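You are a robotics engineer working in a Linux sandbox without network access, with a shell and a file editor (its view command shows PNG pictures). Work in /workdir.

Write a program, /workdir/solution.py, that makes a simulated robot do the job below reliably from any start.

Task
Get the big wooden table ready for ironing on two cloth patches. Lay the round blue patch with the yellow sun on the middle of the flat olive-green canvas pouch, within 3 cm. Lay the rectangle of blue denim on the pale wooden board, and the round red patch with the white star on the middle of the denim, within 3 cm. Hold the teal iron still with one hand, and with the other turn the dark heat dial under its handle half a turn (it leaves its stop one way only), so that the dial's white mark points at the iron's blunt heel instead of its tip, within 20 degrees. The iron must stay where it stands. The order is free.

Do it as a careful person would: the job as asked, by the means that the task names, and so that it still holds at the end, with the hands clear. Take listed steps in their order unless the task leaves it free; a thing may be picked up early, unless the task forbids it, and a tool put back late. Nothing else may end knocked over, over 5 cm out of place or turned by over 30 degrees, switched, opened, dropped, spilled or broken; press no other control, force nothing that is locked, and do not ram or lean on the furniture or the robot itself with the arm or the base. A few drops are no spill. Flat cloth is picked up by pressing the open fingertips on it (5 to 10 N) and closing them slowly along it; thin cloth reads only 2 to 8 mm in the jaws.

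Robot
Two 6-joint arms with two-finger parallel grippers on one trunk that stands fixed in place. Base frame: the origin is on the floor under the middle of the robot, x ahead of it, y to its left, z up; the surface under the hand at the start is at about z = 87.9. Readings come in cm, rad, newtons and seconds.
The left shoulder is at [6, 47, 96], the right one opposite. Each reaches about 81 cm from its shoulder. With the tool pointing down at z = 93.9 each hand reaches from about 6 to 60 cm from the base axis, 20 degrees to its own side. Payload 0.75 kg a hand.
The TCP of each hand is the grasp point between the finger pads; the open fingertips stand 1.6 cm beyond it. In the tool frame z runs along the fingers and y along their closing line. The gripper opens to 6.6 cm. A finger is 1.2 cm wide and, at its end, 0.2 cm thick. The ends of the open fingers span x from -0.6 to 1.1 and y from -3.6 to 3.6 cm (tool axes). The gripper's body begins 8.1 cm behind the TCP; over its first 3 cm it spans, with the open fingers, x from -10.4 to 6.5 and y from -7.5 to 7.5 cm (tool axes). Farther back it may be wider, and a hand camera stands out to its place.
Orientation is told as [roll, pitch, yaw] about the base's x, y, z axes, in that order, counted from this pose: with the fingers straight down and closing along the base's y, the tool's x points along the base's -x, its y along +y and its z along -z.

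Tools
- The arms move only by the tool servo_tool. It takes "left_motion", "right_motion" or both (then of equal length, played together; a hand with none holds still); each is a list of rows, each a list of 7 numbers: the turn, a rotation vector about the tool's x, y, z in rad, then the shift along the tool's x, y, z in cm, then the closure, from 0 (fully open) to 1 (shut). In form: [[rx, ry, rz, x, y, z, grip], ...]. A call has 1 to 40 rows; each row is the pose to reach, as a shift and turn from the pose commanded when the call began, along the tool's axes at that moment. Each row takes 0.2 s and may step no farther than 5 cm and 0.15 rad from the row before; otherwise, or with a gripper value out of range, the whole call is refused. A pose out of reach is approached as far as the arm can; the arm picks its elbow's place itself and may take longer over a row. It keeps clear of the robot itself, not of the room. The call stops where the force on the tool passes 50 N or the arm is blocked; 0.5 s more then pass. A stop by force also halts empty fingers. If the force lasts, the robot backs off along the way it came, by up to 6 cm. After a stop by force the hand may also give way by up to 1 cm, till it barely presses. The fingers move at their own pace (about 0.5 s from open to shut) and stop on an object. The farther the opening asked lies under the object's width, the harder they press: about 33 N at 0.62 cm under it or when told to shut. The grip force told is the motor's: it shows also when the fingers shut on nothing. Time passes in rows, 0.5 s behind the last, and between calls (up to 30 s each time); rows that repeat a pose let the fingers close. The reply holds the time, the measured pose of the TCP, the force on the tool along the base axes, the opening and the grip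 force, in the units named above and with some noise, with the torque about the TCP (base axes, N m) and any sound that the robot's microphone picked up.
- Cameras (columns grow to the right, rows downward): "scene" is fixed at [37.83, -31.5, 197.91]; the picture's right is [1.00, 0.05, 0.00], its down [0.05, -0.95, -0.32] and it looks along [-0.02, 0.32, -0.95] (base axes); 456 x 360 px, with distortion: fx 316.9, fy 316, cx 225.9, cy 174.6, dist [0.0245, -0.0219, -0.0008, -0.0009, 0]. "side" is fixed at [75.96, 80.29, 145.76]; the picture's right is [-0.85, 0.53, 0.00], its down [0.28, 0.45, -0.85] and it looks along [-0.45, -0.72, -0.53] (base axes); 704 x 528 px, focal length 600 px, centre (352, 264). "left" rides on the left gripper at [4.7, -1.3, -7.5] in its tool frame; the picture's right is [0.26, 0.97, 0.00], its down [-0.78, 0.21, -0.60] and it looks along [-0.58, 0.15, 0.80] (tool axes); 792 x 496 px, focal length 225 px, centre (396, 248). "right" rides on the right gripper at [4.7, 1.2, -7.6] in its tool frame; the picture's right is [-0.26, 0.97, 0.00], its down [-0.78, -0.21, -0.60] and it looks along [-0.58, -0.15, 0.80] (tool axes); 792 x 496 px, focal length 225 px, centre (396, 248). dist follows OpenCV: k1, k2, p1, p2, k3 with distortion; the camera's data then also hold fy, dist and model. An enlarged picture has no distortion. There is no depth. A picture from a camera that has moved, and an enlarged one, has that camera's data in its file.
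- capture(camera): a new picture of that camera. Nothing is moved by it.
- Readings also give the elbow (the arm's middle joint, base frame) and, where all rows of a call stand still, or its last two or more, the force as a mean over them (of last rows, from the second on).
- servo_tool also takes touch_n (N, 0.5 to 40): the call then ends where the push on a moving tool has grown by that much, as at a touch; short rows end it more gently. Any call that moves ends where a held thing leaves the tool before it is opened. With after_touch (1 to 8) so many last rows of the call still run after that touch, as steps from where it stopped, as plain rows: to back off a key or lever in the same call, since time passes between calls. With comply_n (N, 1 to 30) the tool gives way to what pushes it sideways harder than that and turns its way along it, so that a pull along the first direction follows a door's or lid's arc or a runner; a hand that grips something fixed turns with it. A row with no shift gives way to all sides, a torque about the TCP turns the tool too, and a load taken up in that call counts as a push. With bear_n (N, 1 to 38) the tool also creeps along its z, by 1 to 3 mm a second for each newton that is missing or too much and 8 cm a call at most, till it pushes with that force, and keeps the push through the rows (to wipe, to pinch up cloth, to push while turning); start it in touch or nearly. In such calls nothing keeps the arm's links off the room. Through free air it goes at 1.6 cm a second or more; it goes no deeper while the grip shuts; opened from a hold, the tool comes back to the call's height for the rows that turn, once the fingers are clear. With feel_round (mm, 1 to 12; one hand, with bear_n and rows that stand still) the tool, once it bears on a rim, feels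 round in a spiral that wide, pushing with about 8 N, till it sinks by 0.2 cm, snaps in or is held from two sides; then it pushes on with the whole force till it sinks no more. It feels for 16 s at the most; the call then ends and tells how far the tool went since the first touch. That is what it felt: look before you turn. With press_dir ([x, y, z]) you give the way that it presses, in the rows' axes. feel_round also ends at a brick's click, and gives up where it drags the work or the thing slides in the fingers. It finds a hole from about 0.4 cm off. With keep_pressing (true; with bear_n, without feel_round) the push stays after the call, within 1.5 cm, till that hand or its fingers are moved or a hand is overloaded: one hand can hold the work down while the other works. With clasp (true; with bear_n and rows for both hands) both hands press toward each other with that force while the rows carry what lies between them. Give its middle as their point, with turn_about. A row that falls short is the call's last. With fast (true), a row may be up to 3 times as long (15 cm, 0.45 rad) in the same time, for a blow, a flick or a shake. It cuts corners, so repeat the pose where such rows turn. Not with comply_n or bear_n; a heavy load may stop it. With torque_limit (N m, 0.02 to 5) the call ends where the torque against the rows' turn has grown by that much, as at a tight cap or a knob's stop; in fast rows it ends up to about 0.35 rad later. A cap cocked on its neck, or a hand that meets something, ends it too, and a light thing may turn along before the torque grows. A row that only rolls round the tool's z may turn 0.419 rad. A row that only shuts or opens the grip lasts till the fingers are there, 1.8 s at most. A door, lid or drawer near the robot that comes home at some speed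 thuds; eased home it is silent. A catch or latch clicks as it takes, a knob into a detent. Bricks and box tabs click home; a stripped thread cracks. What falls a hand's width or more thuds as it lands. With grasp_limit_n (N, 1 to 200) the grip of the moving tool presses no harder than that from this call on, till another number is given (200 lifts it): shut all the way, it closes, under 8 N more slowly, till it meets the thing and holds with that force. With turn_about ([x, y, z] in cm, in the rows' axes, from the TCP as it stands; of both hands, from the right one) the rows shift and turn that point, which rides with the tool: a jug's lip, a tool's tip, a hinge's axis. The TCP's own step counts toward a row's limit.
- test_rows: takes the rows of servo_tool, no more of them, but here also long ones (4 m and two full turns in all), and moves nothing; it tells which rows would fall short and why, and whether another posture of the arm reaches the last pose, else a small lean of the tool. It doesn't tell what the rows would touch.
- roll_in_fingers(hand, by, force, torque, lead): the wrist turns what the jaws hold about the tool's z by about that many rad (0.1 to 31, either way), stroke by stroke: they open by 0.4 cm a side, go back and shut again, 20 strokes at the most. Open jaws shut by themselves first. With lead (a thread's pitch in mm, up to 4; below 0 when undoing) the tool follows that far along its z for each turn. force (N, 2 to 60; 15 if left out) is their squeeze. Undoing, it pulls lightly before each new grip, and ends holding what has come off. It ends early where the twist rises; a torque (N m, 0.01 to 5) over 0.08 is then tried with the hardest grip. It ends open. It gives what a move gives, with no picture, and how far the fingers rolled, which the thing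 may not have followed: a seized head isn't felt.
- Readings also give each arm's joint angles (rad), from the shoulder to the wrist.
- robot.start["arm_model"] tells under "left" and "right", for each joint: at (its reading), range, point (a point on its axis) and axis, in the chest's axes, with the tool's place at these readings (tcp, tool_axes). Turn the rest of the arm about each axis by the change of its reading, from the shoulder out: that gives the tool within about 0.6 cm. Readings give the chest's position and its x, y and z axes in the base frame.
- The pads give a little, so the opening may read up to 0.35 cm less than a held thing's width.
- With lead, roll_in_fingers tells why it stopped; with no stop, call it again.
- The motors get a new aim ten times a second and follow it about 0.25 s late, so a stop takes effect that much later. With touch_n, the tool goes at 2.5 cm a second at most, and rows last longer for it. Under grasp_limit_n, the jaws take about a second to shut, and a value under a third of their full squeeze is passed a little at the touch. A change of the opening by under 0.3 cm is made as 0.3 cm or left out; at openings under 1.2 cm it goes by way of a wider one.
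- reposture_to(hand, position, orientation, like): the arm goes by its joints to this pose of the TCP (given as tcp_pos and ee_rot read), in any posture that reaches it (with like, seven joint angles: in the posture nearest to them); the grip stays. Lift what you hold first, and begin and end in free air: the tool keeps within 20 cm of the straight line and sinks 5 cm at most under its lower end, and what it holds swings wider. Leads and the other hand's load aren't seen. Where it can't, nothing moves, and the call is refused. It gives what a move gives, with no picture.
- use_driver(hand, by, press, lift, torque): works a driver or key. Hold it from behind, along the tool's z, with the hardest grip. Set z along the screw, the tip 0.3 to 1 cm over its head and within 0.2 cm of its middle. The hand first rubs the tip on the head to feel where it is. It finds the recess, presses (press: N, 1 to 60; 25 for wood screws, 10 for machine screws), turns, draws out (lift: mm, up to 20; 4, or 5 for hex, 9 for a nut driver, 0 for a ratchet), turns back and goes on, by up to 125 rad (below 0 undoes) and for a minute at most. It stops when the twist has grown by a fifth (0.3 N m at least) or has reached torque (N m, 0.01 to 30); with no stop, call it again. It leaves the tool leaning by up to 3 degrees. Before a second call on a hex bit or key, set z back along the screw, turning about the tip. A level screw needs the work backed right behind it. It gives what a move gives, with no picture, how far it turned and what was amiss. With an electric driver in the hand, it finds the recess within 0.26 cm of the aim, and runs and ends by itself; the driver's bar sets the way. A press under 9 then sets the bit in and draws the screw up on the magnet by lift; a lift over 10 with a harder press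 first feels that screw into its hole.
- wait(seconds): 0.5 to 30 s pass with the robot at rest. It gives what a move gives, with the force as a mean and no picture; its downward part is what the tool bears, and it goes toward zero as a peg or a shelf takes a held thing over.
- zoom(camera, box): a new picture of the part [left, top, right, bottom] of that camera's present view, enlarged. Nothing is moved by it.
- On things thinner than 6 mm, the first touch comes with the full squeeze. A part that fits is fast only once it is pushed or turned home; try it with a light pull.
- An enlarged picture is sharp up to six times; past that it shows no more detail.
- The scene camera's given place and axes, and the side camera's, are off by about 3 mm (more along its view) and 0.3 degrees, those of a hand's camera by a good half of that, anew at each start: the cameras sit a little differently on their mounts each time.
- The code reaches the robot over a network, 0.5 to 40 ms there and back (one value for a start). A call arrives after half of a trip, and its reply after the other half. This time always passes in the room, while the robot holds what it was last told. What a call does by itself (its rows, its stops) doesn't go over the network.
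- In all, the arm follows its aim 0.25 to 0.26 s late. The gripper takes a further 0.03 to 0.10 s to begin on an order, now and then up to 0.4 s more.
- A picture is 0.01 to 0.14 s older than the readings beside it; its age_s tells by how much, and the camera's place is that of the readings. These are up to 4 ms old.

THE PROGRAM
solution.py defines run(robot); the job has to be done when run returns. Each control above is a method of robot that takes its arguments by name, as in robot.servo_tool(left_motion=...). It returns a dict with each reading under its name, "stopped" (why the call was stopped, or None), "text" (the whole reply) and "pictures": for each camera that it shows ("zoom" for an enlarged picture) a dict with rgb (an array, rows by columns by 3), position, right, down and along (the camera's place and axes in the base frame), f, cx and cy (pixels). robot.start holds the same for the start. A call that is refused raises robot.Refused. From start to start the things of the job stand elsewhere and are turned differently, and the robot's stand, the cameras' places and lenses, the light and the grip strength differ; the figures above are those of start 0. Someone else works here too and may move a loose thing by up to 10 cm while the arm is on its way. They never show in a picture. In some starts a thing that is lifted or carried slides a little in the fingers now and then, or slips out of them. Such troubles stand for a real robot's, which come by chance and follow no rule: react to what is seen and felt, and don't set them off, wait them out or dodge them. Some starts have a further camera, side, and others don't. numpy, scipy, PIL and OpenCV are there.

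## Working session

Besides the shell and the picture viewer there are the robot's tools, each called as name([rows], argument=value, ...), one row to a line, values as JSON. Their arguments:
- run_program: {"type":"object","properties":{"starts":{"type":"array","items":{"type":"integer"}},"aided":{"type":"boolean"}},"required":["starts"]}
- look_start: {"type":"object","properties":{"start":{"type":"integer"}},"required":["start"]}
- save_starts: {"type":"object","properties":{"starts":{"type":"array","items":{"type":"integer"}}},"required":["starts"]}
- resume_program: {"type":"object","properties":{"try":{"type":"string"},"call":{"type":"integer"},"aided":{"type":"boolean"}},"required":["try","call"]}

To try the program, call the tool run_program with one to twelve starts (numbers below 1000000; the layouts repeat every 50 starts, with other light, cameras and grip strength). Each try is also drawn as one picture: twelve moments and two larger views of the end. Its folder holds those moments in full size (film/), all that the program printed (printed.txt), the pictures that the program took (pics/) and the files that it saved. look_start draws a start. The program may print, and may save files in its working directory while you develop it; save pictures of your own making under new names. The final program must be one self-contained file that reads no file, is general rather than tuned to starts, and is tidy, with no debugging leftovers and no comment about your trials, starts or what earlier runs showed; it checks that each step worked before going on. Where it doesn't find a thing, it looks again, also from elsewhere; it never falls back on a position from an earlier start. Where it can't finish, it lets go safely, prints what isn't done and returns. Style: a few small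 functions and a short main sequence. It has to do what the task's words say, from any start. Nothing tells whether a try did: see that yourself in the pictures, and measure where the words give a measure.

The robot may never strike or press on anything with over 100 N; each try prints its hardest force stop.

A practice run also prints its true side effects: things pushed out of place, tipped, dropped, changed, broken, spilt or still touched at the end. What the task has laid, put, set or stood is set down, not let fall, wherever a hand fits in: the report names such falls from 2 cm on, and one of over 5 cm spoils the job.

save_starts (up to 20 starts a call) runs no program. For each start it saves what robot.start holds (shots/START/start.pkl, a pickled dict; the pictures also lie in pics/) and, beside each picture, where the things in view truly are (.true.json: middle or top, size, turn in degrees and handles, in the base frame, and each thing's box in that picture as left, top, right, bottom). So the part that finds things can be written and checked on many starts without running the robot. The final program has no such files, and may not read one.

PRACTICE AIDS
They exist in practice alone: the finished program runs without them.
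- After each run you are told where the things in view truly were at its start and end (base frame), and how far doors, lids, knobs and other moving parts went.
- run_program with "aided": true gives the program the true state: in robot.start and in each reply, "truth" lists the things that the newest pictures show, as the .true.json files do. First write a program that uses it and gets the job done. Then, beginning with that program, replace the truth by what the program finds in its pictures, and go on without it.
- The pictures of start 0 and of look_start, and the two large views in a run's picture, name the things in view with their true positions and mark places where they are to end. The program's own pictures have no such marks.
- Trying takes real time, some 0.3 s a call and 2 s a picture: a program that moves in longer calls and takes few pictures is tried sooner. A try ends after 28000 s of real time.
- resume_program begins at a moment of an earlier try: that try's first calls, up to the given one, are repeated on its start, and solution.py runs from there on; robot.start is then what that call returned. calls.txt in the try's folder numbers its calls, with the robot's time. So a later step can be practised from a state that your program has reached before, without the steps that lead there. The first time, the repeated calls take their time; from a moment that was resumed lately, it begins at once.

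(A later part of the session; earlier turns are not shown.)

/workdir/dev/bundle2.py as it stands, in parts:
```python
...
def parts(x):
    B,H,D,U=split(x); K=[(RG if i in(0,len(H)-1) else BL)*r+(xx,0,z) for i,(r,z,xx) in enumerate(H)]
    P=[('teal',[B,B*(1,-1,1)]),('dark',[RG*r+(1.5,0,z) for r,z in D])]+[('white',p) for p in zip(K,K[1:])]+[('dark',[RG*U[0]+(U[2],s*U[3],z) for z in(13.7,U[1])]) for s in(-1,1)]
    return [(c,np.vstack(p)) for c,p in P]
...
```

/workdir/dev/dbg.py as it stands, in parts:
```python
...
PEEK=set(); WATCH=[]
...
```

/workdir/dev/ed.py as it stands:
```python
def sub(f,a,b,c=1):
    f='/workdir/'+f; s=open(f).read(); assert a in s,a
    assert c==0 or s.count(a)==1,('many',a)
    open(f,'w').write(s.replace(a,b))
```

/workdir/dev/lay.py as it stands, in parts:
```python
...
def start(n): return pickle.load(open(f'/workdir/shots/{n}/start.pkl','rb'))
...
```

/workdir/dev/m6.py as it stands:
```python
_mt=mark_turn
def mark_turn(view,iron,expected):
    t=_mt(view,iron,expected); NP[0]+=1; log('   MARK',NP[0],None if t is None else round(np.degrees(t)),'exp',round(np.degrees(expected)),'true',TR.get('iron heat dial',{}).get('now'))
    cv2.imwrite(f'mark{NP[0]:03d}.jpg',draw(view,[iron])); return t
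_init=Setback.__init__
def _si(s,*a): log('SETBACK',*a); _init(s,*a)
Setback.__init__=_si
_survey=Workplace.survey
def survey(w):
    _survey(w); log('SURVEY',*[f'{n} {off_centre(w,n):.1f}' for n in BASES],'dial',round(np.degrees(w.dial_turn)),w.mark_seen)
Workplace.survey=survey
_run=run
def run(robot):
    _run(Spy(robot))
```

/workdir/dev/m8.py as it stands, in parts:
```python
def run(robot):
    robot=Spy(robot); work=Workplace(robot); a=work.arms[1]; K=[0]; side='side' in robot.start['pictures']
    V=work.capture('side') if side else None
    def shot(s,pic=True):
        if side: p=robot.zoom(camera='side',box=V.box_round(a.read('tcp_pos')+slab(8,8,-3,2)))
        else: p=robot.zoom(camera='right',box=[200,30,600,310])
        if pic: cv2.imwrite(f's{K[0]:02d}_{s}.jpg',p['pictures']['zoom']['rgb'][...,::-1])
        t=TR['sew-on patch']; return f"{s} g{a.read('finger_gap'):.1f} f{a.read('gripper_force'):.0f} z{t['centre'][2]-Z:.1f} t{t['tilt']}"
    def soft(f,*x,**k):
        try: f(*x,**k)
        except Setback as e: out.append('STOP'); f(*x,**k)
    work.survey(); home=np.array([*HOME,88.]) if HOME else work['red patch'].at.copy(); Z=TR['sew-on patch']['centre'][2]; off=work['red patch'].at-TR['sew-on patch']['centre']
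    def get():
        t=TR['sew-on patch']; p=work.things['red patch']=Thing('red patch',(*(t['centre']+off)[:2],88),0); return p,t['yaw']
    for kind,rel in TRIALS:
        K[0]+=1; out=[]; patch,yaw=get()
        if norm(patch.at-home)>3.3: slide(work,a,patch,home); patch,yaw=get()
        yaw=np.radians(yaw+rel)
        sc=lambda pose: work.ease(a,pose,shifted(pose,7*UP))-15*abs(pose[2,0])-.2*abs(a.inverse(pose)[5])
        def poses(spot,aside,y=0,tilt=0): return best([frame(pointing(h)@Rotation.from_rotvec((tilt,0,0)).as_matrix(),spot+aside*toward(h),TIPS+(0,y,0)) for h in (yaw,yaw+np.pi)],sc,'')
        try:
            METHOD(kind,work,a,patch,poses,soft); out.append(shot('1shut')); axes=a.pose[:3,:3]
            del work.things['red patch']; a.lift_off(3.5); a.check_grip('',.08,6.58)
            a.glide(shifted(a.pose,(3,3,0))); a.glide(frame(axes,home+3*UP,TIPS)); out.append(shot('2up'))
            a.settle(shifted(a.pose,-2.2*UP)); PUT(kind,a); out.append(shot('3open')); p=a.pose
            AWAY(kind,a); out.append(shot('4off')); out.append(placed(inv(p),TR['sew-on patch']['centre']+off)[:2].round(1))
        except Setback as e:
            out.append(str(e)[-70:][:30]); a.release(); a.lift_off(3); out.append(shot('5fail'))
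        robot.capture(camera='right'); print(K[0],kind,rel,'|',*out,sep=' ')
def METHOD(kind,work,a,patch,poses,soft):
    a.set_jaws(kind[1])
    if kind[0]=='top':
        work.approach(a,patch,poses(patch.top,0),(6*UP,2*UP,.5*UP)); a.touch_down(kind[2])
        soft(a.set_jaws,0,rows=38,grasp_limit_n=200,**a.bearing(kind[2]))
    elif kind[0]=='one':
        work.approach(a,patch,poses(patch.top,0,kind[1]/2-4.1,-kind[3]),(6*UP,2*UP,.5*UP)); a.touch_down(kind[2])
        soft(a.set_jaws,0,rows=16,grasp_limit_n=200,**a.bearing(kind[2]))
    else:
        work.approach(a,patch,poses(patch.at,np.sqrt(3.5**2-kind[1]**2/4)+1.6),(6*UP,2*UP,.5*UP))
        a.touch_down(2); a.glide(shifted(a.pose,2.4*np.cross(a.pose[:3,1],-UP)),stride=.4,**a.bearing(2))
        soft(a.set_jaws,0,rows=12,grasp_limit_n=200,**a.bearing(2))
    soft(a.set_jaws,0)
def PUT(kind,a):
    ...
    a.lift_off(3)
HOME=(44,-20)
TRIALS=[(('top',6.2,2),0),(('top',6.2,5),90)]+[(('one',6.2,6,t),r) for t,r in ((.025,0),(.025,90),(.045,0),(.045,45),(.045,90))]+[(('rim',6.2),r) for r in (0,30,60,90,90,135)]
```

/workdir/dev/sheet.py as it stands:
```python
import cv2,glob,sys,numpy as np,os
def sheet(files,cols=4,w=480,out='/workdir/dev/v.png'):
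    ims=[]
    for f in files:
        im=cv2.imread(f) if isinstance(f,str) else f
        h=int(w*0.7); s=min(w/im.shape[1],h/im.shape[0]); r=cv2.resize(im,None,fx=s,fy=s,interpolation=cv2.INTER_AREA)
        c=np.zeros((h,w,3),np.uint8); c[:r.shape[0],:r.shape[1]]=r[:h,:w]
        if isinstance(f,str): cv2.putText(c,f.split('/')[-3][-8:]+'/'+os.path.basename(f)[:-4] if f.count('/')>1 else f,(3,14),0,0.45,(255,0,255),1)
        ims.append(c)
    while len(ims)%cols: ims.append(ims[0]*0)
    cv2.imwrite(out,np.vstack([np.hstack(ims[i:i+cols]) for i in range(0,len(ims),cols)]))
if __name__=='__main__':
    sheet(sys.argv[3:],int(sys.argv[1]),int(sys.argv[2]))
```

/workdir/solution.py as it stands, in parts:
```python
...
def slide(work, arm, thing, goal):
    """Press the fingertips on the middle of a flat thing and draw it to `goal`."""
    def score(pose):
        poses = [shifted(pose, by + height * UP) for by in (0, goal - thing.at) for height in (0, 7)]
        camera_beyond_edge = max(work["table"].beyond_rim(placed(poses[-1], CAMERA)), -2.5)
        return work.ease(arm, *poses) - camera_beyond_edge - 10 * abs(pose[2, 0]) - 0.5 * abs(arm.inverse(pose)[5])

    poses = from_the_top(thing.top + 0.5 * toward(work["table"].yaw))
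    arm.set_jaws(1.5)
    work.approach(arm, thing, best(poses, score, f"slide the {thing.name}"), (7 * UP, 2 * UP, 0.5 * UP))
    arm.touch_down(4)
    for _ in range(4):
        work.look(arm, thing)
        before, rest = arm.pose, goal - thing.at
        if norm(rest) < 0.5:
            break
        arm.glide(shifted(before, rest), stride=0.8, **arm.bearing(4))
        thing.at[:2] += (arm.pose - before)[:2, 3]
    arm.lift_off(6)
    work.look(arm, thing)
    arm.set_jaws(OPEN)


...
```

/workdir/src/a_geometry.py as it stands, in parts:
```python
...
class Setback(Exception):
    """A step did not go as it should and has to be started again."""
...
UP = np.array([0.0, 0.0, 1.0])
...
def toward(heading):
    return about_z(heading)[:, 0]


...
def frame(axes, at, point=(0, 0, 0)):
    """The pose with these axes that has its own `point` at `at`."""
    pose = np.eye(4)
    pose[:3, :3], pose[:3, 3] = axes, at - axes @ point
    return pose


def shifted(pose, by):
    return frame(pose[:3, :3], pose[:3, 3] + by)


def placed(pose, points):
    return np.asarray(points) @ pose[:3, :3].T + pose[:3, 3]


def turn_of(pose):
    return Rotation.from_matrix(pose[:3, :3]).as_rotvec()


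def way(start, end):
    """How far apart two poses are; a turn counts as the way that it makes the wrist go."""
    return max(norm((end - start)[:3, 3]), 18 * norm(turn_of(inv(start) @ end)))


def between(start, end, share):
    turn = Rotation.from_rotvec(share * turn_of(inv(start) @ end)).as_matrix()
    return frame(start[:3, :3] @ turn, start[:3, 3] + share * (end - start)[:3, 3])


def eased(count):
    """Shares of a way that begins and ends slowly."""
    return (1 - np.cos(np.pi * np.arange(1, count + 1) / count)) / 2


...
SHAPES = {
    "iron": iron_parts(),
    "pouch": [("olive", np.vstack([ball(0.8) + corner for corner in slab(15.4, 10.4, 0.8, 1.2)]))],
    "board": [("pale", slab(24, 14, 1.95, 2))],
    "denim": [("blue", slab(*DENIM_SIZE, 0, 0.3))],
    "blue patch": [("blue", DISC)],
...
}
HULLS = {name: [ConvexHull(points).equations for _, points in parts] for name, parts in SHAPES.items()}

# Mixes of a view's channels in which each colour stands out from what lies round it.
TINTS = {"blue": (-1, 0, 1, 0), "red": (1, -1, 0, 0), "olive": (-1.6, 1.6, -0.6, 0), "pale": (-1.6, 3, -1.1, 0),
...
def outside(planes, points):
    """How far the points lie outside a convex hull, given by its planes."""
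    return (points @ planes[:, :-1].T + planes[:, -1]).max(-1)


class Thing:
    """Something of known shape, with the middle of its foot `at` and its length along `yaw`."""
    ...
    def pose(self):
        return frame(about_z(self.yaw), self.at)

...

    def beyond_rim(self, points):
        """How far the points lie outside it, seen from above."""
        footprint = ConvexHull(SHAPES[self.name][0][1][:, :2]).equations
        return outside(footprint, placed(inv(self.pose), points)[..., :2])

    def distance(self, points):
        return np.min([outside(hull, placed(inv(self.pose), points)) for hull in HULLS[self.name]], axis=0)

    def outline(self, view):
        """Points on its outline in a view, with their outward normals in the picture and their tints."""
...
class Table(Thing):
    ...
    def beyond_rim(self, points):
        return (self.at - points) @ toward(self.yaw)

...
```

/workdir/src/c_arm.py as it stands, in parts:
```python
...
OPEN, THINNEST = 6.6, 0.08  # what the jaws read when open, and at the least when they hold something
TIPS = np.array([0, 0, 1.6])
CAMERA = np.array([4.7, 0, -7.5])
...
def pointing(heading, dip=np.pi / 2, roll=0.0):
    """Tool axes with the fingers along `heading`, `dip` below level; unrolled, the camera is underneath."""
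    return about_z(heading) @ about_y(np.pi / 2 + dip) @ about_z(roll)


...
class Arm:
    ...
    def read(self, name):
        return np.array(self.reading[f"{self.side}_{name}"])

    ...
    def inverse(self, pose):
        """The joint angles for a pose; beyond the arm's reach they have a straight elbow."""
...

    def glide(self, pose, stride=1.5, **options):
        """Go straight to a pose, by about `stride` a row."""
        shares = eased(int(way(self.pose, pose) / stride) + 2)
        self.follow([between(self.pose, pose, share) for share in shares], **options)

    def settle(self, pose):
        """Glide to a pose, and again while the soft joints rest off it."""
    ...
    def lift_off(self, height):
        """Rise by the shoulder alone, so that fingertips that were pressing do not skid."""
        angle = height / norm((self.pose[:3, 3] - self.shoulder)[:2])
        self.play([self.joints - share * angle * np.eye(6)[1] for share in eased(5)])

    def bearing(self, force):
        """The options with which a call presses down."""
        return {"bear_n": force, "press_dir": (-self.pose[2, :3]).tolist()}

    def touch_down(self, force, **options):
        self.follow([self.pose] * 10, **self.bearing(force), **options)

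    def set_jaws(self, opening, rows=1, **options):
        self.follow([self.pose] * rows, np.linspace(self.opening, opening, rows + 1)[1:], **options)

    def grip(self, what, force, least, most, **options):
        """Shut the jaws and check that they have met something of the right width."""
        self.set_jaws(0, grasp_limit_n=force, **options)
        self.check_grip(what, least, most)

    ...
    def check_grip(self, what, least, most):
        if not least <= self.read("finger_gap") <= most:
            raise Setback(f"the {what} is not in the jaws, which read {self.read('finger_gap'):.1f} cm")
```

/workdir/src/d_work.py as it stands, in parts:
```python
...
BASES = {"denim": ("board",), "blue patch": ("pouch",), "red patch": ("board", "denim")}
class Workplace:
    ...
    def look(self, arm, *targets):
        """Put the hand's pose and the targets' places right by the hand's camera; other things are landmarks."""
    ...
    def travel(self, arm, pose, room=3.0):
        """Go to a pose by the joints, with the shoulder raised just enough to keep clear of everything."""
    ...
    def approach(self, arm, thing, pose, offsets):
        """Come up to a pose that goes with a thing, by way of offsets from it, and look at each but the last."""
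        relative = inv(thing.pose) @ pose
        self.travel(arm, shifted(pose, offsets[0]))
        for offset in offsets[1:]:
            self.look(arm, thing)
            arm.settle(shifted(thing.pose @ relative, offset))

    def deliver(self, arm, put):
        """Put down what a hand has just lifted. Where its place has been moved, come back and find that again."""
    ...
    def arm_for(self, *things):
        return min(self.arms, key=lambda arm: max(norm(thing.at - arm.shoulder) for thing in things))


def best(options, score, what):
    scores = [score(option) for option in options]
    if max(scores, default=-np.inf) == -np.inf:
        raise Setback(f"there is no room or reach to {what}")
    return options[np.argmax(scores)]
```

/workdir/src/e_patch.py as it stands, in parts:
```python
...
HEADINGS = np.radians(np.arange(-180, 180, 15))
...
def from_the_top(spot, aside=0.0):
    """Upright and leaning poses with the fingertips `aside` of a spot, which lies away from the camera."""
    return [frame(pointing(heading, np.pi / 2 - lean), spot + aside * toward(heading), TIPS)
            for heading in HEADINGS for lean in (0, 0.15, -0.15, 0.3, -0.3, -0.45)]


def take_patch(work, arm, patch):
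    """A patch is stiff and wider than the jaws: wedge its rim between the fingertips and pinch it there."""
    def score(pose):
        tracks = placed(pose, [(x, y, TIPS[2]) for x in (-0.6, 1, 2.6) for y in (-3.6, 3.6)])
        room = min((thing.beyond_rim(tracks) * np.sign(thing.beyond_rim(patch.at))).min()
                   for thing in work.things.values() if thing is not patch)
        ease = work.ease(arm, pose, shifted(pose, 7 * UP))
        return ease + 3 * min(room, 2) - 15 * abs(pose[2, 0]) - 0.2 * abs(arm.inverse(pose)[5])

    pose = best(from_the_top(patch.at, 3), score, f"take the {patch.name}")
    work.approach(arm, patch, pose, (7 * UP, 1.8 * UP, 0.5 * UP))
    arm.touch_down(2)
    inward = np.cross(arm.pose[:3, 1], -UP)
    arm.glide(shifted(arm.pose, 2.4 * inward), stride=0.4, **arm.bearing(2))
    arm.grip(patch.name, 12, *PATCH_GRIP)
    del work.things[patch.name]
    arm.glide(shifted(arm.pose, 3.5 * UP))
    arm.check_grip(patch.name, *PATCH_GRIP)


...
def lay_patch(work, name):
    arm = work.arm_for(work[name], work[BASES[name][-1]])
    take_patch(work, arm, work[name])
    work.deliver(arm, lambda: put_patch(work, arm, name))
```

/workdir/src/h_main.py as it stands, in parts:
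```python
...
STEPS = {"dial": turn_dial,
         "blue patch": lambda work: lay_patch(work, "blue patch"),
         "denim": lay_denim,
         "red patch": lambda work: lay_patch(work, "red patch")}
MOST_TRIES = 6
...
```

View /workdir/dev/v.png

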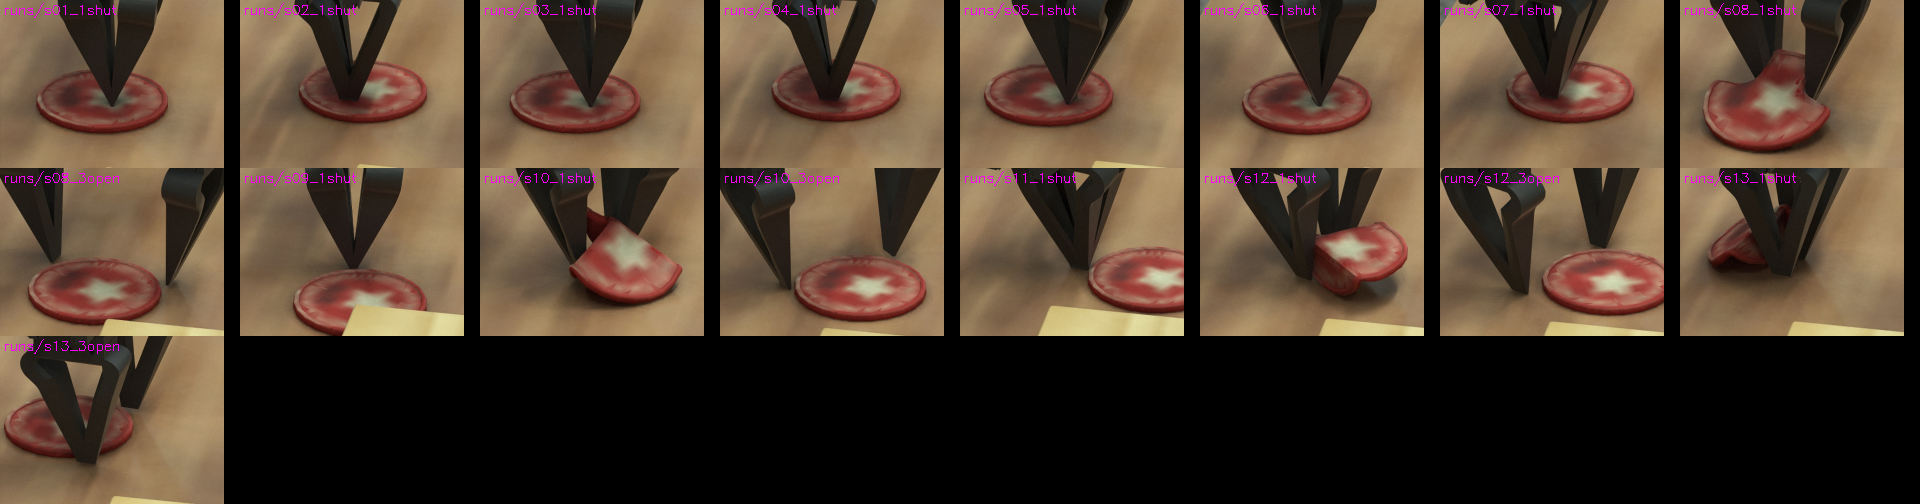

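```bash
cd /workdir && python3 - <<'E'
import sys; sys.path.insert(0,'/workdir/dev')
from ed import sub
sub('dev/m8.py','-kind[3])','kind[3])')
s=open('dev/m8.py').read(); i=s.index('TRIALS=')
open('dev/m8.py','w').write(s[:i]+"TRIALS=[(('one',6.2,6,t),r) for t in (.02,.035,.05) for r in (0,45,90)]+[(('rim',6.42),r) for r in (0,30,60,90,90,135)]\n")
E
dev/mk m8
```

```text
1196 solution.py
```

run_program(starts=[27], aided=true)

```text
start 27: the program ran to its end; ended at 616 s after 380 calls; force stops 1, the hardest at 50 N; side effects: none; picture: runs/036_start27/film.png
truly, at the start (base frame, cm): iron-on patch middle [29.9, 29.0, 88.1], turned 58.0 degrees; stiff canvas pouch middle [45.0, 38.3, 89.0], turned 110.0 degrees; stiffened denim cuff middle [39.8, -39.6, 88.1], turned -89.0 degrees; sanded sign board middle [54.6, -40.0, 89.0], turned -84.0 degrees; sew-on patch middle [49.5, -20.0, 88.1], turned -88.0 degrees; iron middle [43.3, 4.1, 95.5], turned 33.0 degrees; iron heat dial middle [44.5, 5.0, 95.9], turned to 0.0 degrees (shut 0.0, open 270.0); leather label middle [55.4, 47.8, 88.1], turned -83.0 degrees; leather label middle [54.4, 56.2, 88.1], turned -84.0 degrees; leather label middle [56.4, 39.4, 88.1], turned -82.0 degrees; leather label middle [61.9, 48.5, 88.1], turned -84.0 degrees; leather label middle [60.9, 57.0, 88.1], turned -81.0 degrees
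truly, at the end (base frame, cm): 
truly, parts that move: iron heat dial turns from 0 (shut) to 270 (open) degrees: 0 at the start, 0 to 0 on the way, 0 at the end
1 ('one', 6.2, 6, 0.02) 0 | 1shut g0.6 f33 z2.3 t89 2up g0.3 f33 z3.6 t83 s are from after the stop); th 5fail g6.6 f0 z0.0 t180
2 ('one', 6.2, 6, 0.02) 45 | 1shut g0.0 f22 z0.0 t180 the  is not in the jaws, which 5fail g6.6 f0 z0.0 t180
3 ('one', 6.2, 6, 0.02) 90 | 1shut g0.0 f26 z0.0 t180 the  is not in the jaws, which 5fail g6.5 f0 z0.0 t180
4 ('one', 6.2, 6, 0.035) 0 | 1shut g0.0 f26 z0.0 t180 the  is not in the jaws, which 5fail g6.6 f0 z0.0 t180
5 ('one', 6.2, 6, 0.035) 45 | 1shut g0.0 f24 z0.0 t180 the  is not in the jaws, which 5fail g6.6 f0 z0.0 t180
6 ('one', 6.2, 6, 0.035) 90 | 1shut g0.0 f26 z0.0 t180 the  is not in the jaws, which 5fail g6.6 f0 z0.0 t180
7 ('one', 6.2, 6, 0.05) 0 | 1shut g0.0 f26 z0.0 t180 the  is not in the jaws, which 5fail g6.6 f0 z0.0 t180
8 ('one', 6.2, 6, 0.05) 45 | 1shut g0.0 f24 z0.0 t180 the  is not in the jaws, which 5fail g6.6 f0 z0.0 t180
9 ('one', 6.2, 6, 0.05) 90 | 1shut g0.0 f25 z0.0 t180 the  is not in the jaws, which 5fail g6.6 f0 z0.0 t180
10 ('rim', 6.42) 0 | 1shut g6.4 f30 z0.0 t180 e held thing left the tool; th 5fail g6.6 f0 z0.0 t180
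11 ('rim', 6.42) 30 | 1shut g6.2 f32 z0.1 t180 e held thing left the tool; th 5fail g6.6 f0 z0.0 t180
12 ('rim', 6.42) 60 | 1shut g6.0 f31 z0.1 t180 e held thing left the tool; th 5fail g6.6 f0 z0.1 t180
13 ('rim', 6.42) 90 | 1shut g6.4 f32 z0.0 t180 e held thing left the tool; th 5fail g6.6 f0 z0.0 t180
14 ('rim', 6.42) 90 | 1shut g6.2 f33 z0.0 t180 e held thing left the tool; th 5fail g6.6 f0 z0.0 t180
15 ('rim', 6.42) 135 | 1shut g6.2 f31 z0.1 t180 e held thing left the tool; th 5fail g6.5 f0 z0.1 t180
```

```bash
cd /workdir && python3 dev/sheet.py 8 240 runs/036_start27/s??_[13]*.jpg
```

```text
(no output)
```

View /workdir/dev/v.png

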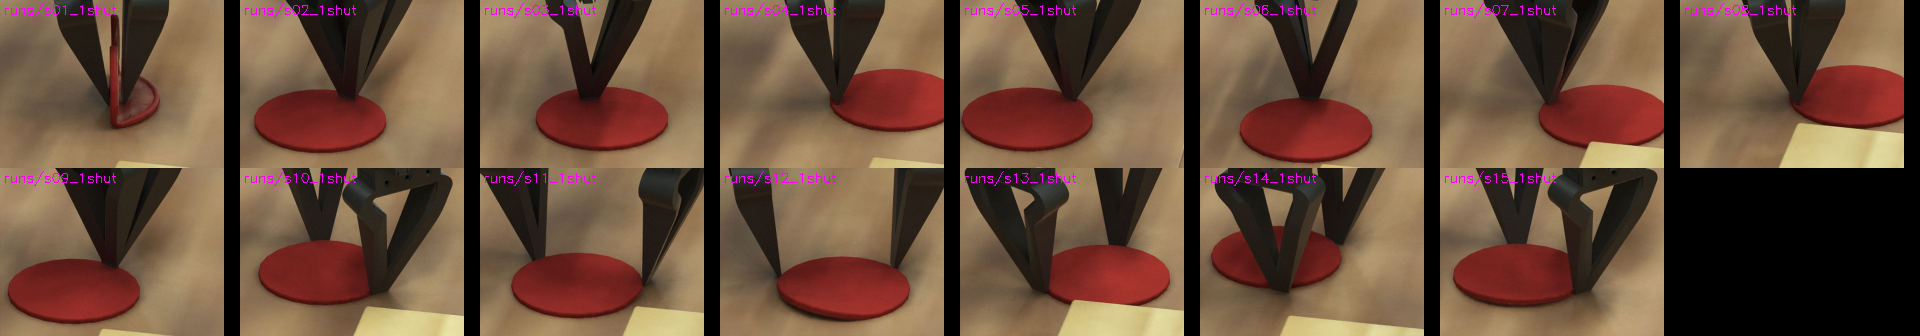

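```bash
cd /workdir && python3 - <<'E'
import sys; sys.path.insert(0,'/workdir/dev')
from ed import sub
sub('dev/m8.py','''        a.touch_down(2); a.glide(shifted(a.pose,2.4*np.cross(a.pose[:3,1],-UP)),stride=.4,**a.bearing(2))
        soft(a.set_jaws,0,rows=12,grasp_limit_n=200,**a.bearing(2))
''','''        a.touch_down(2); g=shifted(a.pose,2.4*np.cross(a.pose[:3,1],-UP))
        for _ in range(2): a.glide(g,stride=.4,**a.bearing(2))
        print('  ',placed(inv(a.pose),g[:3,3])[:2].round(1),a.read('finger_gap'),end=' ')
        soft(a.set_jaws,0,rows=kind[2],grasp_limit_n=kind[3])
''')
sub('dev/m8.py','HOME=(44,-20)','HOME=None')
sub('dev/m8.py',"else work['red patch'].at.copy();","else work['red patch'].at+(0,0,0);")
s=open('dev/m8.py').read(); i=s.index('TRIALS=')
open('dev/m8.py','w').write(s[:i]+"TRIALS=[(('rim',6.4,n,f),r) for n,f in ((1,16),(6,200)) for r in (0,35,65,90,135)]\n")
E
dev/mk m8
```

```text
1198 solution.py
```

run_program(starts=[77,24], aided=true)

```text
start 77: the program crashed; ended at 97 s after 62 calls; force stops 0; side effects: patch is still touched; patch doesn't lie flat; picture: runs/037_start77/film.png
truly, at the start (base frame, cm): iron-on patch middle [29.9, 29.0, 88.1], turned 58.0 degrees; stiff canvas pouch middle [45.0, 38.3, 89.0], turned 110.0 degrees; stiffened denim cuff middle [39.8, -39.6, 88.1], turned -89.0 degrees; sanded sign board middle [54.6, -40.0, 89.0], turned -84.0 degrees; sew-on patch middle [49.5, -20.0, 88.1], turned -88.0 degrees; iron middle [43.3, 4.1, 95.5], turned 33.0 degrees; iron heat dial middle [44.5, 5.0, 95.9], turned to 0.0 degrees (shut 0.0, open 270.0); leather label middle [55.4, 47.8, 88.1], turned -83.0 degrees; leather label middle [54.4, 56.2, 88.1], turned -84.0 degrees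; leather label middle [56.4, 39.3, 88.1], turned -82.0 degrees; leather label middle [61.9, 48.5, 88.1], turned -84.0 degrees; leather label middle [60.9, 57.0, 88.1], turned -81.0 degrees
truly, at the end (base frame, cm): iron-on patch middle [29.9, 29.0, 88.1], turned 58.0 degrees; stiff canvas pouch middle [45.0, 38.3, 89.0], turned 110.0 degrees; stiffened denim cuff middle [39.8, -39.6, 88.1], turned -89.0 degrees; sanded sign board middle [54.6, -40.0, 89.0], turned -84.0 degrees; sew-on patch middle [46.0, -16.5, 97.4], turned -153.0 degrees; iron middle [43.3, 4.1, 95.5], turned 33.0 degrees; iron heat dial middle [44.5, 5.0, 95.9], turned to 0.0 degrees (shut 0.0, open 270.0); brass tag middle [64.9, -12.8, 88.5], turned -82.0 degrees; brass tag middle [65.5, -18.0, 88.5], turned -80.0 degrees; brass tag middle [66.1, -23.1, 88.5], turned -87.0 degrees; brass tag tray middle [67.9, -17.7, 88.7], turned -83.0 degrees; brass tag middle [69.7, -12.3, 88.5], turned -81.0 degrees; brass tag middle [70.3, -17.4, 88.5], turned -82.0 degrees; thread cone middle [65.8, 1.2, 93.7], turned 33.0 degrees; brass tag middle [70.9, -22.6, 88.5], turned -83.0 degrees; yarn core middle [69.0, -35.7, 90.5], turned -83.0 degrees
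truly, parts that move: iron heat dial turns from 0 (shut) to 270 (open) degrees: 0 at the start, 0 to 0 on the way, 0 at the end
   [-0.  -0.2] 6.34 1 ('rim', 6.4, 1, 16) 0 | 1shut g1.8 f14 z2.0 t19 2up g1.8 f15 z4.3 t19 3open g6.5 f0 z0.9 t16 4off g6.6 f0 z5.3 t13 [-0.5 -0.1]
2 ('rim', 6.4, 1, 16) 35 | the red patch is not where it  5fail g6.3 f0 z9.7 t8
3 ('rim', 6.4, 1, 16) 65 | the red patch is not where it  5fail g6.3 f1 z9.0 t6
4 ('rim', 6.4, 1, 16) 90 | the red patch is not where it  5fail g6.3 f0 z9.8 t10
Traceback (most recent call last):
  File "solution.py", line 1163, in run
    if norm(patch.at-home)>3.3: slide(work,a,patch,home); patch,yaw=get()
                                ~~~~~^^^^^^^^^^^^^^^^^^^
  File "solution.py", line 814, in slide
    work.approach(arm, thing, best(poses, score, f"slide the {thing.name}"), (7 * UP, 2 * UP, 0.5 * UP))
    ~~~~~~~~~~~~~^^^^^^^^^^^^^^^^^^^^^^^^^^^^^^^^^^^^^^^^^^^^^^^^^^^^^^^^^^^^^^^^^^^^^^^^^^^^^^^^^^^^^^^
  File "solution.py", line 702, in approach
    self.look(arm, thing)
    ~~~~~~~~~^^^^^^^^^^^^
  File "solution.py", line 660, in look
    raise Moved(f"the {things[0].name} is not where it was")
<run_path>.Moved: the red patch is not where it was

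start 24: the program ran to its end; ended at 359 s after 240 calls; force stops 0; side effects: patch is still touched; patch doesn't lie flat; picture: runs/037_start24/film.png
truly, at the start (base frame, cm): iron-on patch middle [37.6, 26.3, 87.7], turned 64.0 degrees; stiff canvas pouch middle [57.3, 35.6, 88.5], turned -74.0 degrees; stiffened denim cuff middle [40.3, -38.6, 87.7], turned -121.0 degrees; sanded sign board middle [61.4, -25.7, 88.5], turned -88.0 degrees; sew-on patch middle [44.5, -15.4, 87.7], turned -171.0 degrees; iron middle [58.7, 4.8, 95.1], turned 90.0 degrees; iron heat dial middle [58.7, 6.3, 95.4], turned to 0.0 degrees (shut 0.0, open 270.0)
truly, at the end (base frame, cm): iron-on patch middle [37.6, 26.3, 87.7], turned 64.0 degrees; stiff canvas pouch middle [57.3, 35.6, 88.5], turned -74.0 degrees; stiffened denim cuff middle [40.3, -38.6, 87.7], turned -121.0 degrees; sanded sign board middle [61.4, -25.7, 88.5], turned -88.0 degrees; sew-on patch middle [45.2, -14.0, 98.0], turned -44.0 degrees; iron middle [58.7, 4.8, 95.1], turned 90.0 degrees; iron heat dial middle [58.7, 6.3, 95.4], turned to 0.0 degrees (shut 0.0, open 270.0); brass tag middle [73.4, -12.0, 88.0], turned -86.0 degrees; brass tag middle [73.7, -17.2, 88.0], turned -84.0 degrees; brass tag middle [73.9, -22.4, 88.0], turned -91.0 degrees; brass tag tray middle [76.1, -17.1, 88.3], turned -88.0 degrees; thread cone middle [75.3, 1.9, 93.3], turned 29.0 degrees; brass tag middle [78.2, -11.8, 88.0], turned -85.0 degrees; brass tag middle [78.5, -17.0, 88.0], turned -86.0 degrees; brass tag middle [78.7, -22.2, 88.0], turned -87.0 degrees; thread cone middle [74.9, 10.9, 93.3], turned 116.0 degrees
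truly, parts that move: iron heat dial turns from 0 (shut) to 270 (open) degrees: 0 at the start, 0 to 0 on the way, 0 at the end
   [0.2 0.3] 6.3 1 ('rim', 6.4, 1, 16) 0 | 1shut g1.5 f16 z2.2 t52 2up g1.2 f17 z5.0 t55 3open g6.6 f0 z0.0 t0 4off g6.6 f0 z0.0 t0 [3.2 0. ]
   [ 0.2 -0.1] 6.27 2 ('rim', 6.4, 1, 16) 35 | 1shut g2.0 f16 z2.5 t57 2up g1.9 f16 z5.5 t64 3open g6.6 f0 z0.4 t4 4off g6.6 f0 z0.0 t0 [2.6 0.1]
   [ 0.3 -0.3] 6.33 3 ('rim', 6.4, 1, 16) 65 | 1shut g2.0 f16 z2.0 t35 2up g2.0 f16 z5.2 t35 3open g6.6 f0 z0.0 t0 4off g6.6 f0 z0.0 t0 [3.7 0.1]
   [ 0.3 -0.3] 6.33 4 ('rim', 6.4, 1, 16) 90 | 1shut g1.4 f1 z0.0 t0 the  is not in the jaws, which 5fail g6.6 f0 z0.0 t0
   [-2.2 -0. ] 6.22 5 ('rim', 6.4, 1, 16) 135 | 1shut g0.3 f16 z3.3 t89 2up g0.3 f15 z6.6 t95 3open g6.6 f0 z0.0 t0 4off g6.6 f0 z0.0 t0 [ 4.6 -1.1]
   [-0.6 -0.1] 6.3 6 ('rim', 6.4, 6, 200) 0 | 1shut g1.8 f33 z2.0 t5 2up g1.8 f32 z5.3 t5 3open g6.6 f0 z1.4 t11 4off g6.6 f0 z6.5 t14 [ 0.2 -0. ]
7 ('rim', 6.4, 6, 200) 35 | the red patch is not where it  5fail g6.3 f0 z10.6 t12
8 ('rim', 6.4, 6, 200) 65 | the red patch is not where it  5fail g6.3 f0 z10.0 t12
9 ('rim', 6.4, 6, 200) 90 | the red patch is not where it  5fail g6.3 f0 z11.0 t12
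10 ('rim', 6.4, 6, 200) 135 | the red patch is not where it  5fail g6.3 f0 z10.3 t10
```

```bash
cd /workdir && cat > src/f_denim.py <<'E'
# ---------------------------------------------------------------- taking a flat thing over the table's edge

INSET = 1.6  # how far inside the table's edge a thing's middle stays while its end overhangs
FACE_GRIP = (THINNEST, 0.8)
SCOOP_DIP = 0.6
LOWER_TIP = np.array([0, OPEN / 2, TIPS[2]])


def slide(work, arm, thing, goal):
    """Press the fingertips on the middle of a flat thing and draw it to `goal`."""
    def score(pose):
        poses = [shifted(pose, by + height * UP) for by in (0, goal - thing.at) for height in (0, 7)]
        camera_beyond_edge = max(work["table"].beyond_rim(placed(poses[-1], CAMERA)), -2.5)
        return work.ease(arm, *poses) - camera_beyond_edge - 10 * abs(pose[2, 0]) - 0.5 * abs(arm.inverse(pose)[5])

    poses = from_the_top(thing.top + 0.5 * toward(work["table"].yaw))
    arm.set_jaws(1.5)
    work.approach(arm, thing, best(poses, score, f"slide the {thing.name}"), (7 * UP, 2 * UP, 0.5 * UP))
    arm.touch_down(4)
    for _ in range(4):
        work.look(arm, thing)
        before, rest = arm.pose, goal - thing.at
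        if norm(rest) < 0.5:
            break
        arm.glide(shifted(before, rest), stride=0.8, **arm.bearing(4))
        thing.at[:2] += (arm.pose - before)[:2, 3]
    arm.lift_off(6)
    work.look(arm, thing)


def scoop(heading, tip, dip=SCOOP_DIP):
    """The pose with one open finger above the other and the lower one's tip at `tip`."""
    return frame(pointing(heading, dip, -np.pi / 2), tip, LOWER_TIP)


def scoop_way(thing, table, heading):
    """How far the lower finger gets under the overhang, and the poses that lead down and in there."""
    rim, _ = thing.extents(heading)
    back = max(rim - 2.1, (0.7 - table.beyond_rim(thing.at)) / np.cos(heading - table.yaw))
    stations = ((rim + 5, 3.5), (rim + 3, -3.2), (back, -3.2))
    return rim - back, [scoop(heading, thing.at - off * toward(heading) + height * UP) for off, height in stations]


def scoop_score(work, arm, thing, heading):
    bite, poses = scoop_way(thing, work["table"], heading)
    rim, corner = thing.extents(heading)
    return work.ease(arm, *poses, shifted(poses[-1], 8 * UP)) + 3 * bite + rim - corner if bite > 0.7 else -np.inf


def slide_over_edge(work, arm, thing, headings):
    table = work["table"]
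    others = [other for other in work.things.values() if other not in (thing, table)]
    nearest = thing.at + (INSET + table.beyond_rim(thing.at)) * toward(table.yaw)
    rim = np.array([thing.at + thing.extents(heading)[0] * toward(heading) for heading in np.arange(0, 6.3, 0.1)])

    def score(goal):
        track = np.linspace(rim, rim + goal - thing.at, 9)[1:]
        room = min(0.5, *(other.beyond_rim(track).min() for other in others))
        ease = max(scoop_score(work, arm, Thing(thing.name, goal, thing.yaw), heading) for heading in headings)
        return ease + 5 * room - 0.15 * norm(goal - thing.at)

    goals = [nearest + along * toward(table.yaw + np.pi / 2) for along in range(-18, 20, 2)]
    goal = best(goals, score, f"slide the {thing.name} to the edge")
    if norm(goal - thing.at) > 0.5:
        slide(work, arm, thing, goal)


def hanging_height(length):
    """How high the open jaws' lower tip is when, shut, they hold so long a flat thing with its far end down."""
    return length * np.sin(SCOOP_DIP) - OPEN / 2 * np.cos(SCOOP_DIP) + 0.3


def take_by_faces(work, arm, thing, headings):
    """Raise the overhanging end on the lower finger and shut the jaws on its faces; tell how the thing is held."""
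    table = work["table"]
    heading = best(headings, lambda heading: scoop_score(work, arm, thing, heading), f"get under the {thing.name}")
    arm.set_jaws(OPEN)
    work.travel(arm, scoop_way(thing, table, heading)[1][0])
    for station in (1, 2):
        work.look(arm, thing)
        bite, poses = scoop_way(thing, table, heading)
        if bite < 0.6:
            raise Setback(f"the {thing.name} does not overhang the table's edge")
        arm.settle(poses[station])
    rim, corner = thing.extents(heading)
    ahead = rim - bite / np.cos(SCOOP_DIP)
    arm.settle(shifted(poses[2], (3.2 + hanging_height(ahead + corner)) * UP))
    arm.set_jaws(1.3, rows=8)
    arm.grip(thing.name, 200, *FACE_GRIP)
    del work.things[thing.name]
    arm.glide(shifted(arm.pose, 3.5 * UP))
    return ahead, rim, hanging_height(ahead + corner)


def put_by_faces(work, arm, name, ahead, rim, height):
    """Rest the far end on the base, let the near end down on the lower finger and tip it off that."""
    def stations(heading, dip):
        return [scoop(heading, base.top - back * toward(heading) + up * UP, *steep) for back, up, *steep in
                ((ahead + 1, height + 1.5), (ahead + 1, max(height, 1)), (rim - 0.7, 1), (rim, 1.1, dip))]

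    def score(poses):
        carry = [between(arm.pose, poses[0], share) for share in eased(6)]
        ease = work.ease(arm, *carry, *poses, shifted(poses[-1], 5 * UP))
        return ease - 0.03 * way(arm.pose, poses[0]) - 20 * poses[-1][2, 2]

    base = work[BASES[name][-1]]
    options = [stations(heading, dip) for heading in HEADINGS for dip in (1.0, 1.2, 1.35)]
    above, resting, low, steep = (inv(base.pose) @ pose for pose in best(options, score, f"lay the {name}"))
    arm.glide(base.pose @ above)
    work.look(arm, base)
    arm.settle(base.pose @ resting)
    arm.check_grip(name, *FACE_GRIP)
    arm.set_jaws(OPEN, rows=12)
    arm.settle(base.pose @ low)
    arm.pivot(base.pose @ steep, LOWER_TIP)
    arm.glide(shifted(arm.pose, 5 * UP), stride=0.6)


def lay_by_faces(work, name):
    """Slide a thing part way over the table's edge, take it there and lay it on its base."""
    thing = work[name]
    arm = work.arm_for(thing, work[BASES[name][-1]])
    headings = work["table"].yaw + np.arange(-0.8, 0.81, 0.1)
    slide_over_edge(work, arm, thing, headings)
    hold = take_by_faces(work, arm, thing, headings)
    work.deliver(arm, lambda: put_by_faces(work, arm, name, *hold))


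E
python3 - <<'E'
import sys; sys.path.insert(0,'/workdir/dev')
from ed import sub
sub('src/f_denim.py','arm.pivot(base.pose @ steep, LOWER_TIP)','arm.glide(base.pose @ steep, stride=0.6, point=LOWER_TIP)')
sub('src/a_geometry.py','''def between(start, end, share):
    turn = Rotation.from_rotvec(share * turn_of(inv(start) @ end)).as_matrix()
    return frame(start[:3, :3] @ turn, start[:3, 3] + share * (end - start)[:3, 3])
''','''def between(start, end, share, point=(0, 0, 0)):
    """A pose on the way between two others, on which their `point` goes straight."""
    turn = Rotation.from_rotvec(share * turn_of(inv(start) @ end)).as_matrix()
    return frame(start[:3, :3] @ turn, placed(start + share * (end - start), point), point)
''')
sub('src/c_arm.py','''def glide(self, pose, stride=1.5, **options):
        """Go straight to a pose, by about `stride` a row."""''','''def glide(self, pose, stride=1.5, point=(0, 0, 0), **options):
        """Take a point of the hand straight to where it is at a pose, by about `stride` a row."""''')
sub('src/c_arm.py','between(self.pose, pose, share) for share','between(self.pose, pose, share, point) for share')
sub('src/a_geometry.py','''    def beyond_rim(self, points):
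        """How far the points lie outside it, seen from above."""
        footprint = ConvexHull(SHAPES[self.name][0][1][:, :2]).equations
        return outside(footprint, placed(inv(self.pose), points)[..., :2])
''','''    def beyond_rim(self, points):
        """How far the points lie outside it, seen from above."""
        return outside(FOOTPRINTS[self.name].equations, placed(inv(self.pose), points)[..., :2])

    def extents(self, heading):
        """How far from its middle its rim and its farthest corner lie along a heading."""
        footprint, along = FOOTPRINTS[self.name], toward(heading - self.yaw)[:2]
        return 1 / max(footprint.equations[:, :2] @ along / -footprint.equations[:, 2]), max(footprint.points @ along)
''')
sub('src/a_geometry.py','''for name, parts in SHAPES.items()}
''','''for name, parts in SHAPES.items()}
FOOTPRINTS = {name: ConvexHull(parts[0][1][:, :2]) for name, parts in SHAPES.items()}
''')
sub('src/h_main.py','''"denim": lay_denim,
         "red patch": lambda work: lay_patch(work, "red patch")}''','''"denim": lambda work: lay_by_faces(work, "denim"),
         "red patch": lambda work: lay_by_faces(work, "red patch")}''')
sub('src/e_patch.py','''    work.approach(arm, patch, pose, (7''','''    arm.set_jaws(OPEN)
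    work.approach(arm, patch, pose, (7''')
E
cat dev/m6.py - > dev/m9.py <<'E'
del STEPS['dial'], STEPS['blue patch']
PEEK.update(['take_by_faces','put_by_faces']); WATCH.extend(['denim','red patch']); MOST_TRIES=1
E
dev/mk m9
```

```text
1165 solution.py
```

run_program(starts=[27,3,16,0], aided=true)

```text
start 27: the program ran to its end; ended at 183 s after 115 calls; force stops 0; side effects: none; picture: runs/038_start27/film.png
truly, at the start (base frame, cm): iron-on patch middle [29.9, 29.0, 88.1], turned 58.0 degrees; stiff canvas pouch middle [45.0, 38.3, 89.0], turned 110.0 degrees; stiffened denim cuff middle [39.8, -39.6, 88.1], turned -89.0 degrees; sanded sign board middle [54.6, -40.0, 89.0], turned -84.0 degrees; sew-on patch middle [49.5, -20.0, 88.1], turned -88.0 degrees; iron middle [43.3, 4.1, 95.5], turned 33.0 degrees; iron heat dial middle [44.5, 5.0, 95.9], turned to 0.0 degrees (shut 0.0, open 270.0); leather label middle [55.4, 47.8, 88.1], turned -83.0 degrees; leather label middle [54.4, 56.2, 88.1], turned -84.0 degrees; leather label middle [56.4, 39.4, 88.1], turned -82.0 degrees; leather label middle [61.9, 48.5, 88.1], turned -84.0 degrees; leather label middle [60.9, 57.0, 88.1], turned -81.0 degrees
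truly, at the end (base frame, cm): iron-on patch middle [29.9, 29.0, 88.1], turned 58.0 degrees; stiff canvas pouch middle [45.0, 38.3, 89.0], turned 110.0 degrees; stiffened denim cuff middle [54.1, -39.8, 90.1], turned -70.0 degrees; sanded sign board middle [54.6, -40.0, 89.0], turned -84.0 degrees; sew-on patch middle [34.2, -22.4, 88.1], turned -105.0 degrees; iron middle [43.3, 4.1, 95.5], turned 33.0 degrees; iron heat dial middle [44.5, 5.0, 95.9], turned to 0.0 degrees (shut 0.0, open 270.0); badge blank with artwork middle [52.0, 78.2, 88.7], turned -83.0 degrees; leather label middle [54.4, 56.2, 88.1], turned -84.0 degrees
truly, parts that move: iron heat dial turns from 0 (shut) to 270 (open) degrees: 0 at the start, 0 to 0 on the way, 0 at the end
Setback: the red patch does not overhang the table's edge.
Not done: red patch.

start 3: the program ran to its end; ended at 267 s after 163 calls; force stops 0; side effects: none; picture: runs/038_start3/film.png
truly, at the start (base frame, cm): iron-on patch middle [46.1, 27.6, 87.2], turned -58.0 degrees; stiff canvas pouch middle [59.3, 35.0, 88.1], turned -91.0 degrees; stiffened denim cuff middle [42.2, -32.6, 87.2], turned -89.0 degrees; sanded sign board middle [56.9, -31.6, 88.1], turned -96.0 degrees; sew-on patch middle [44.7, -18.6, 87.2], turned -105.0 degrees; iron middle [53.6, 2.8, 94.6], turned -145.0 degrees; iron heat dial middle [52.4, 2.0, 95.0], turned to 0.0 degrees (shut 0.0, open 270.0)
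truly, at the end (base frame, cm): iron-on patch middle [46.1, 27.6, 87.2], turned -58.0 degrees; stiff canvas pouch middle [59.3, 35.0, 88.1], turned -91.0 degrees; stiffened denim cuff middle [56.6, -32.1, 89.2], turned -67.0 degrees; sanded sign board middle [56.9, -31.6, 88.1], turned -96.0 degrees; sew-on patch middle [56.7, -32.3, 89.5], turned -154.0 degrees; iron middle [53.6, 2.8, 94.6], turned -145.0 degrees; iron heat dial middle [52.4, 2.0, 95.0], turned to 0.0 degrees (shut 0.0, open 270.0)
truly, parts that move: iron heat dial turns from 0 (shut) to 270 (open) degrees: 0 at the start, 0 to 0 on the way, 0 at the end
The table is ready for ironing.

start 16: the program ran to its end; ended at 190 s after 118 calls; force stops 0; side effects: none; picture: runs/038_start16/film.png
truly, at the start (base frame, cm): iron-on patch middle [36.3, 37.1, 89.1], turned -103.0 degrees; stiff canvas pouch middle [58.9, 36.6, 89.9], turned 90.0 degrees; stiffened denim cuff middle [38.6, -25.9, 89.1], turned -133.0 degrees; sanded sign board middle [58.5, -24.3, 89.9], turned -90.0 degrees; sew-on patch middle [44.5, -15.4, 89.1], turned -90.0 degrees; iron middle [44.3, -1.1, 96.5], turned -165.0 degrees; iron heat dial middle [42.8, -1.6, 96.8], turned to 0.0 degrees (shut 0.0, open 270.0)
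truly, at the end (base frame, cm): iron-on patch middle [36.3, 37.1, 89.1], turned -103.0 degrees; stiff canvas pouch middle [58.9, 36.6, 89.9], turned 90.0 degrees; stiffened denim cuff middle [58.4, -19.1, 91.1], turned -130.0 degrees; sanded sign board middle [58.5, -24.3, 89.9], turned -90.0 degrees; sew-on patch middle [34.6, -15.4, 89.1], turned -91.0 degrees; iron middle [44.3, -1.1, 96.5], turned -165.0 degrees; iron heat dial middle [42.8, -1.6, 96.8], turned to 0.0 degrees (shut 0.0, open 270.0)
truly, parts that move: iron heat dial turns from 0 (shut) to 270 (open) degrees: 0 at the start, 0 to 0 on the way, 0 at the end
Setback: the red patch does not overhang the table's edge.
Not done: denim, red patch.

start 0: the program ran to its end; ended at 213 s after 144 calls; force stops 0; side effects: none; picture: runs/038_start0/film.png
truly, at the start (base frame, cm): iron-on patch middle [38.1, 28.9, 88.1], turned -131.0 degrees; stiff canvas pouch middle [48.2, 42.4, 88.9], turned -15.0 degrees; stiffened denim cuff middle [27.9, -36.7, 88.1], turned 171.0 degrees; sanded sign board middle [45.9, -24.2, 88.9], turned -96.0 degrees; sew-on patch middle [33.8, -7.6, 88.1], turned 72.0 degrees; iron middle [44.6, 13.6, 95.5], turned 172.0 degrees; iron heat dial middle [43.1, 13.8, 95.8], turned to 0.0 degrees (shut 0.0, open 270.0); yarn core middle [57.6, -47.5, 90.4], turned -96.0 degrees; thread cone middle [58.9, -54.7, 93.7], turned -146.0 degrees; yarn core middle [58.2, -41.5, 90.4], turned -96.0 degrees; yarn core middle [58.8, -35.6, 90.4], turned -96.0 degrees; thread cone middle [64.5, 10.1, 93.7], turned 108.0 degrees
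truly, at the end (base frame, cm): iron-on patch middle [38.1, 28.9, 88.1], turned -131.0 degrees; stiff canvas pouch middle [48.2, 42.4, 88.9], turned -15.0 degrees; stiffened denim cuff middle [46.6, -25.0, 90.1], turned -138.0 degrees; sanded sign board middle [45.9, -24.2, 88.9], turned -96.0 degrees; sew-on patch middle [46.1, -24.9, 90.4], turned 26.0 degrees; iron middle [44.6, 13.6, 95.5], turned 172.0 degrees; iron heat dial middle [43.1, 13.8, 95.8], turned to 0.0 degrees (shut 0.0, open 270.0); thread cone middle [58.9, -54.7, 93.7], turned -146.0 degrees
truly, parts that move: iron heat dial turns from 0 (shut) to 270 (open) degrees: 0 at the start, 0 to 0 on the way, 0 at the end
Not done: denim, red patch.
```

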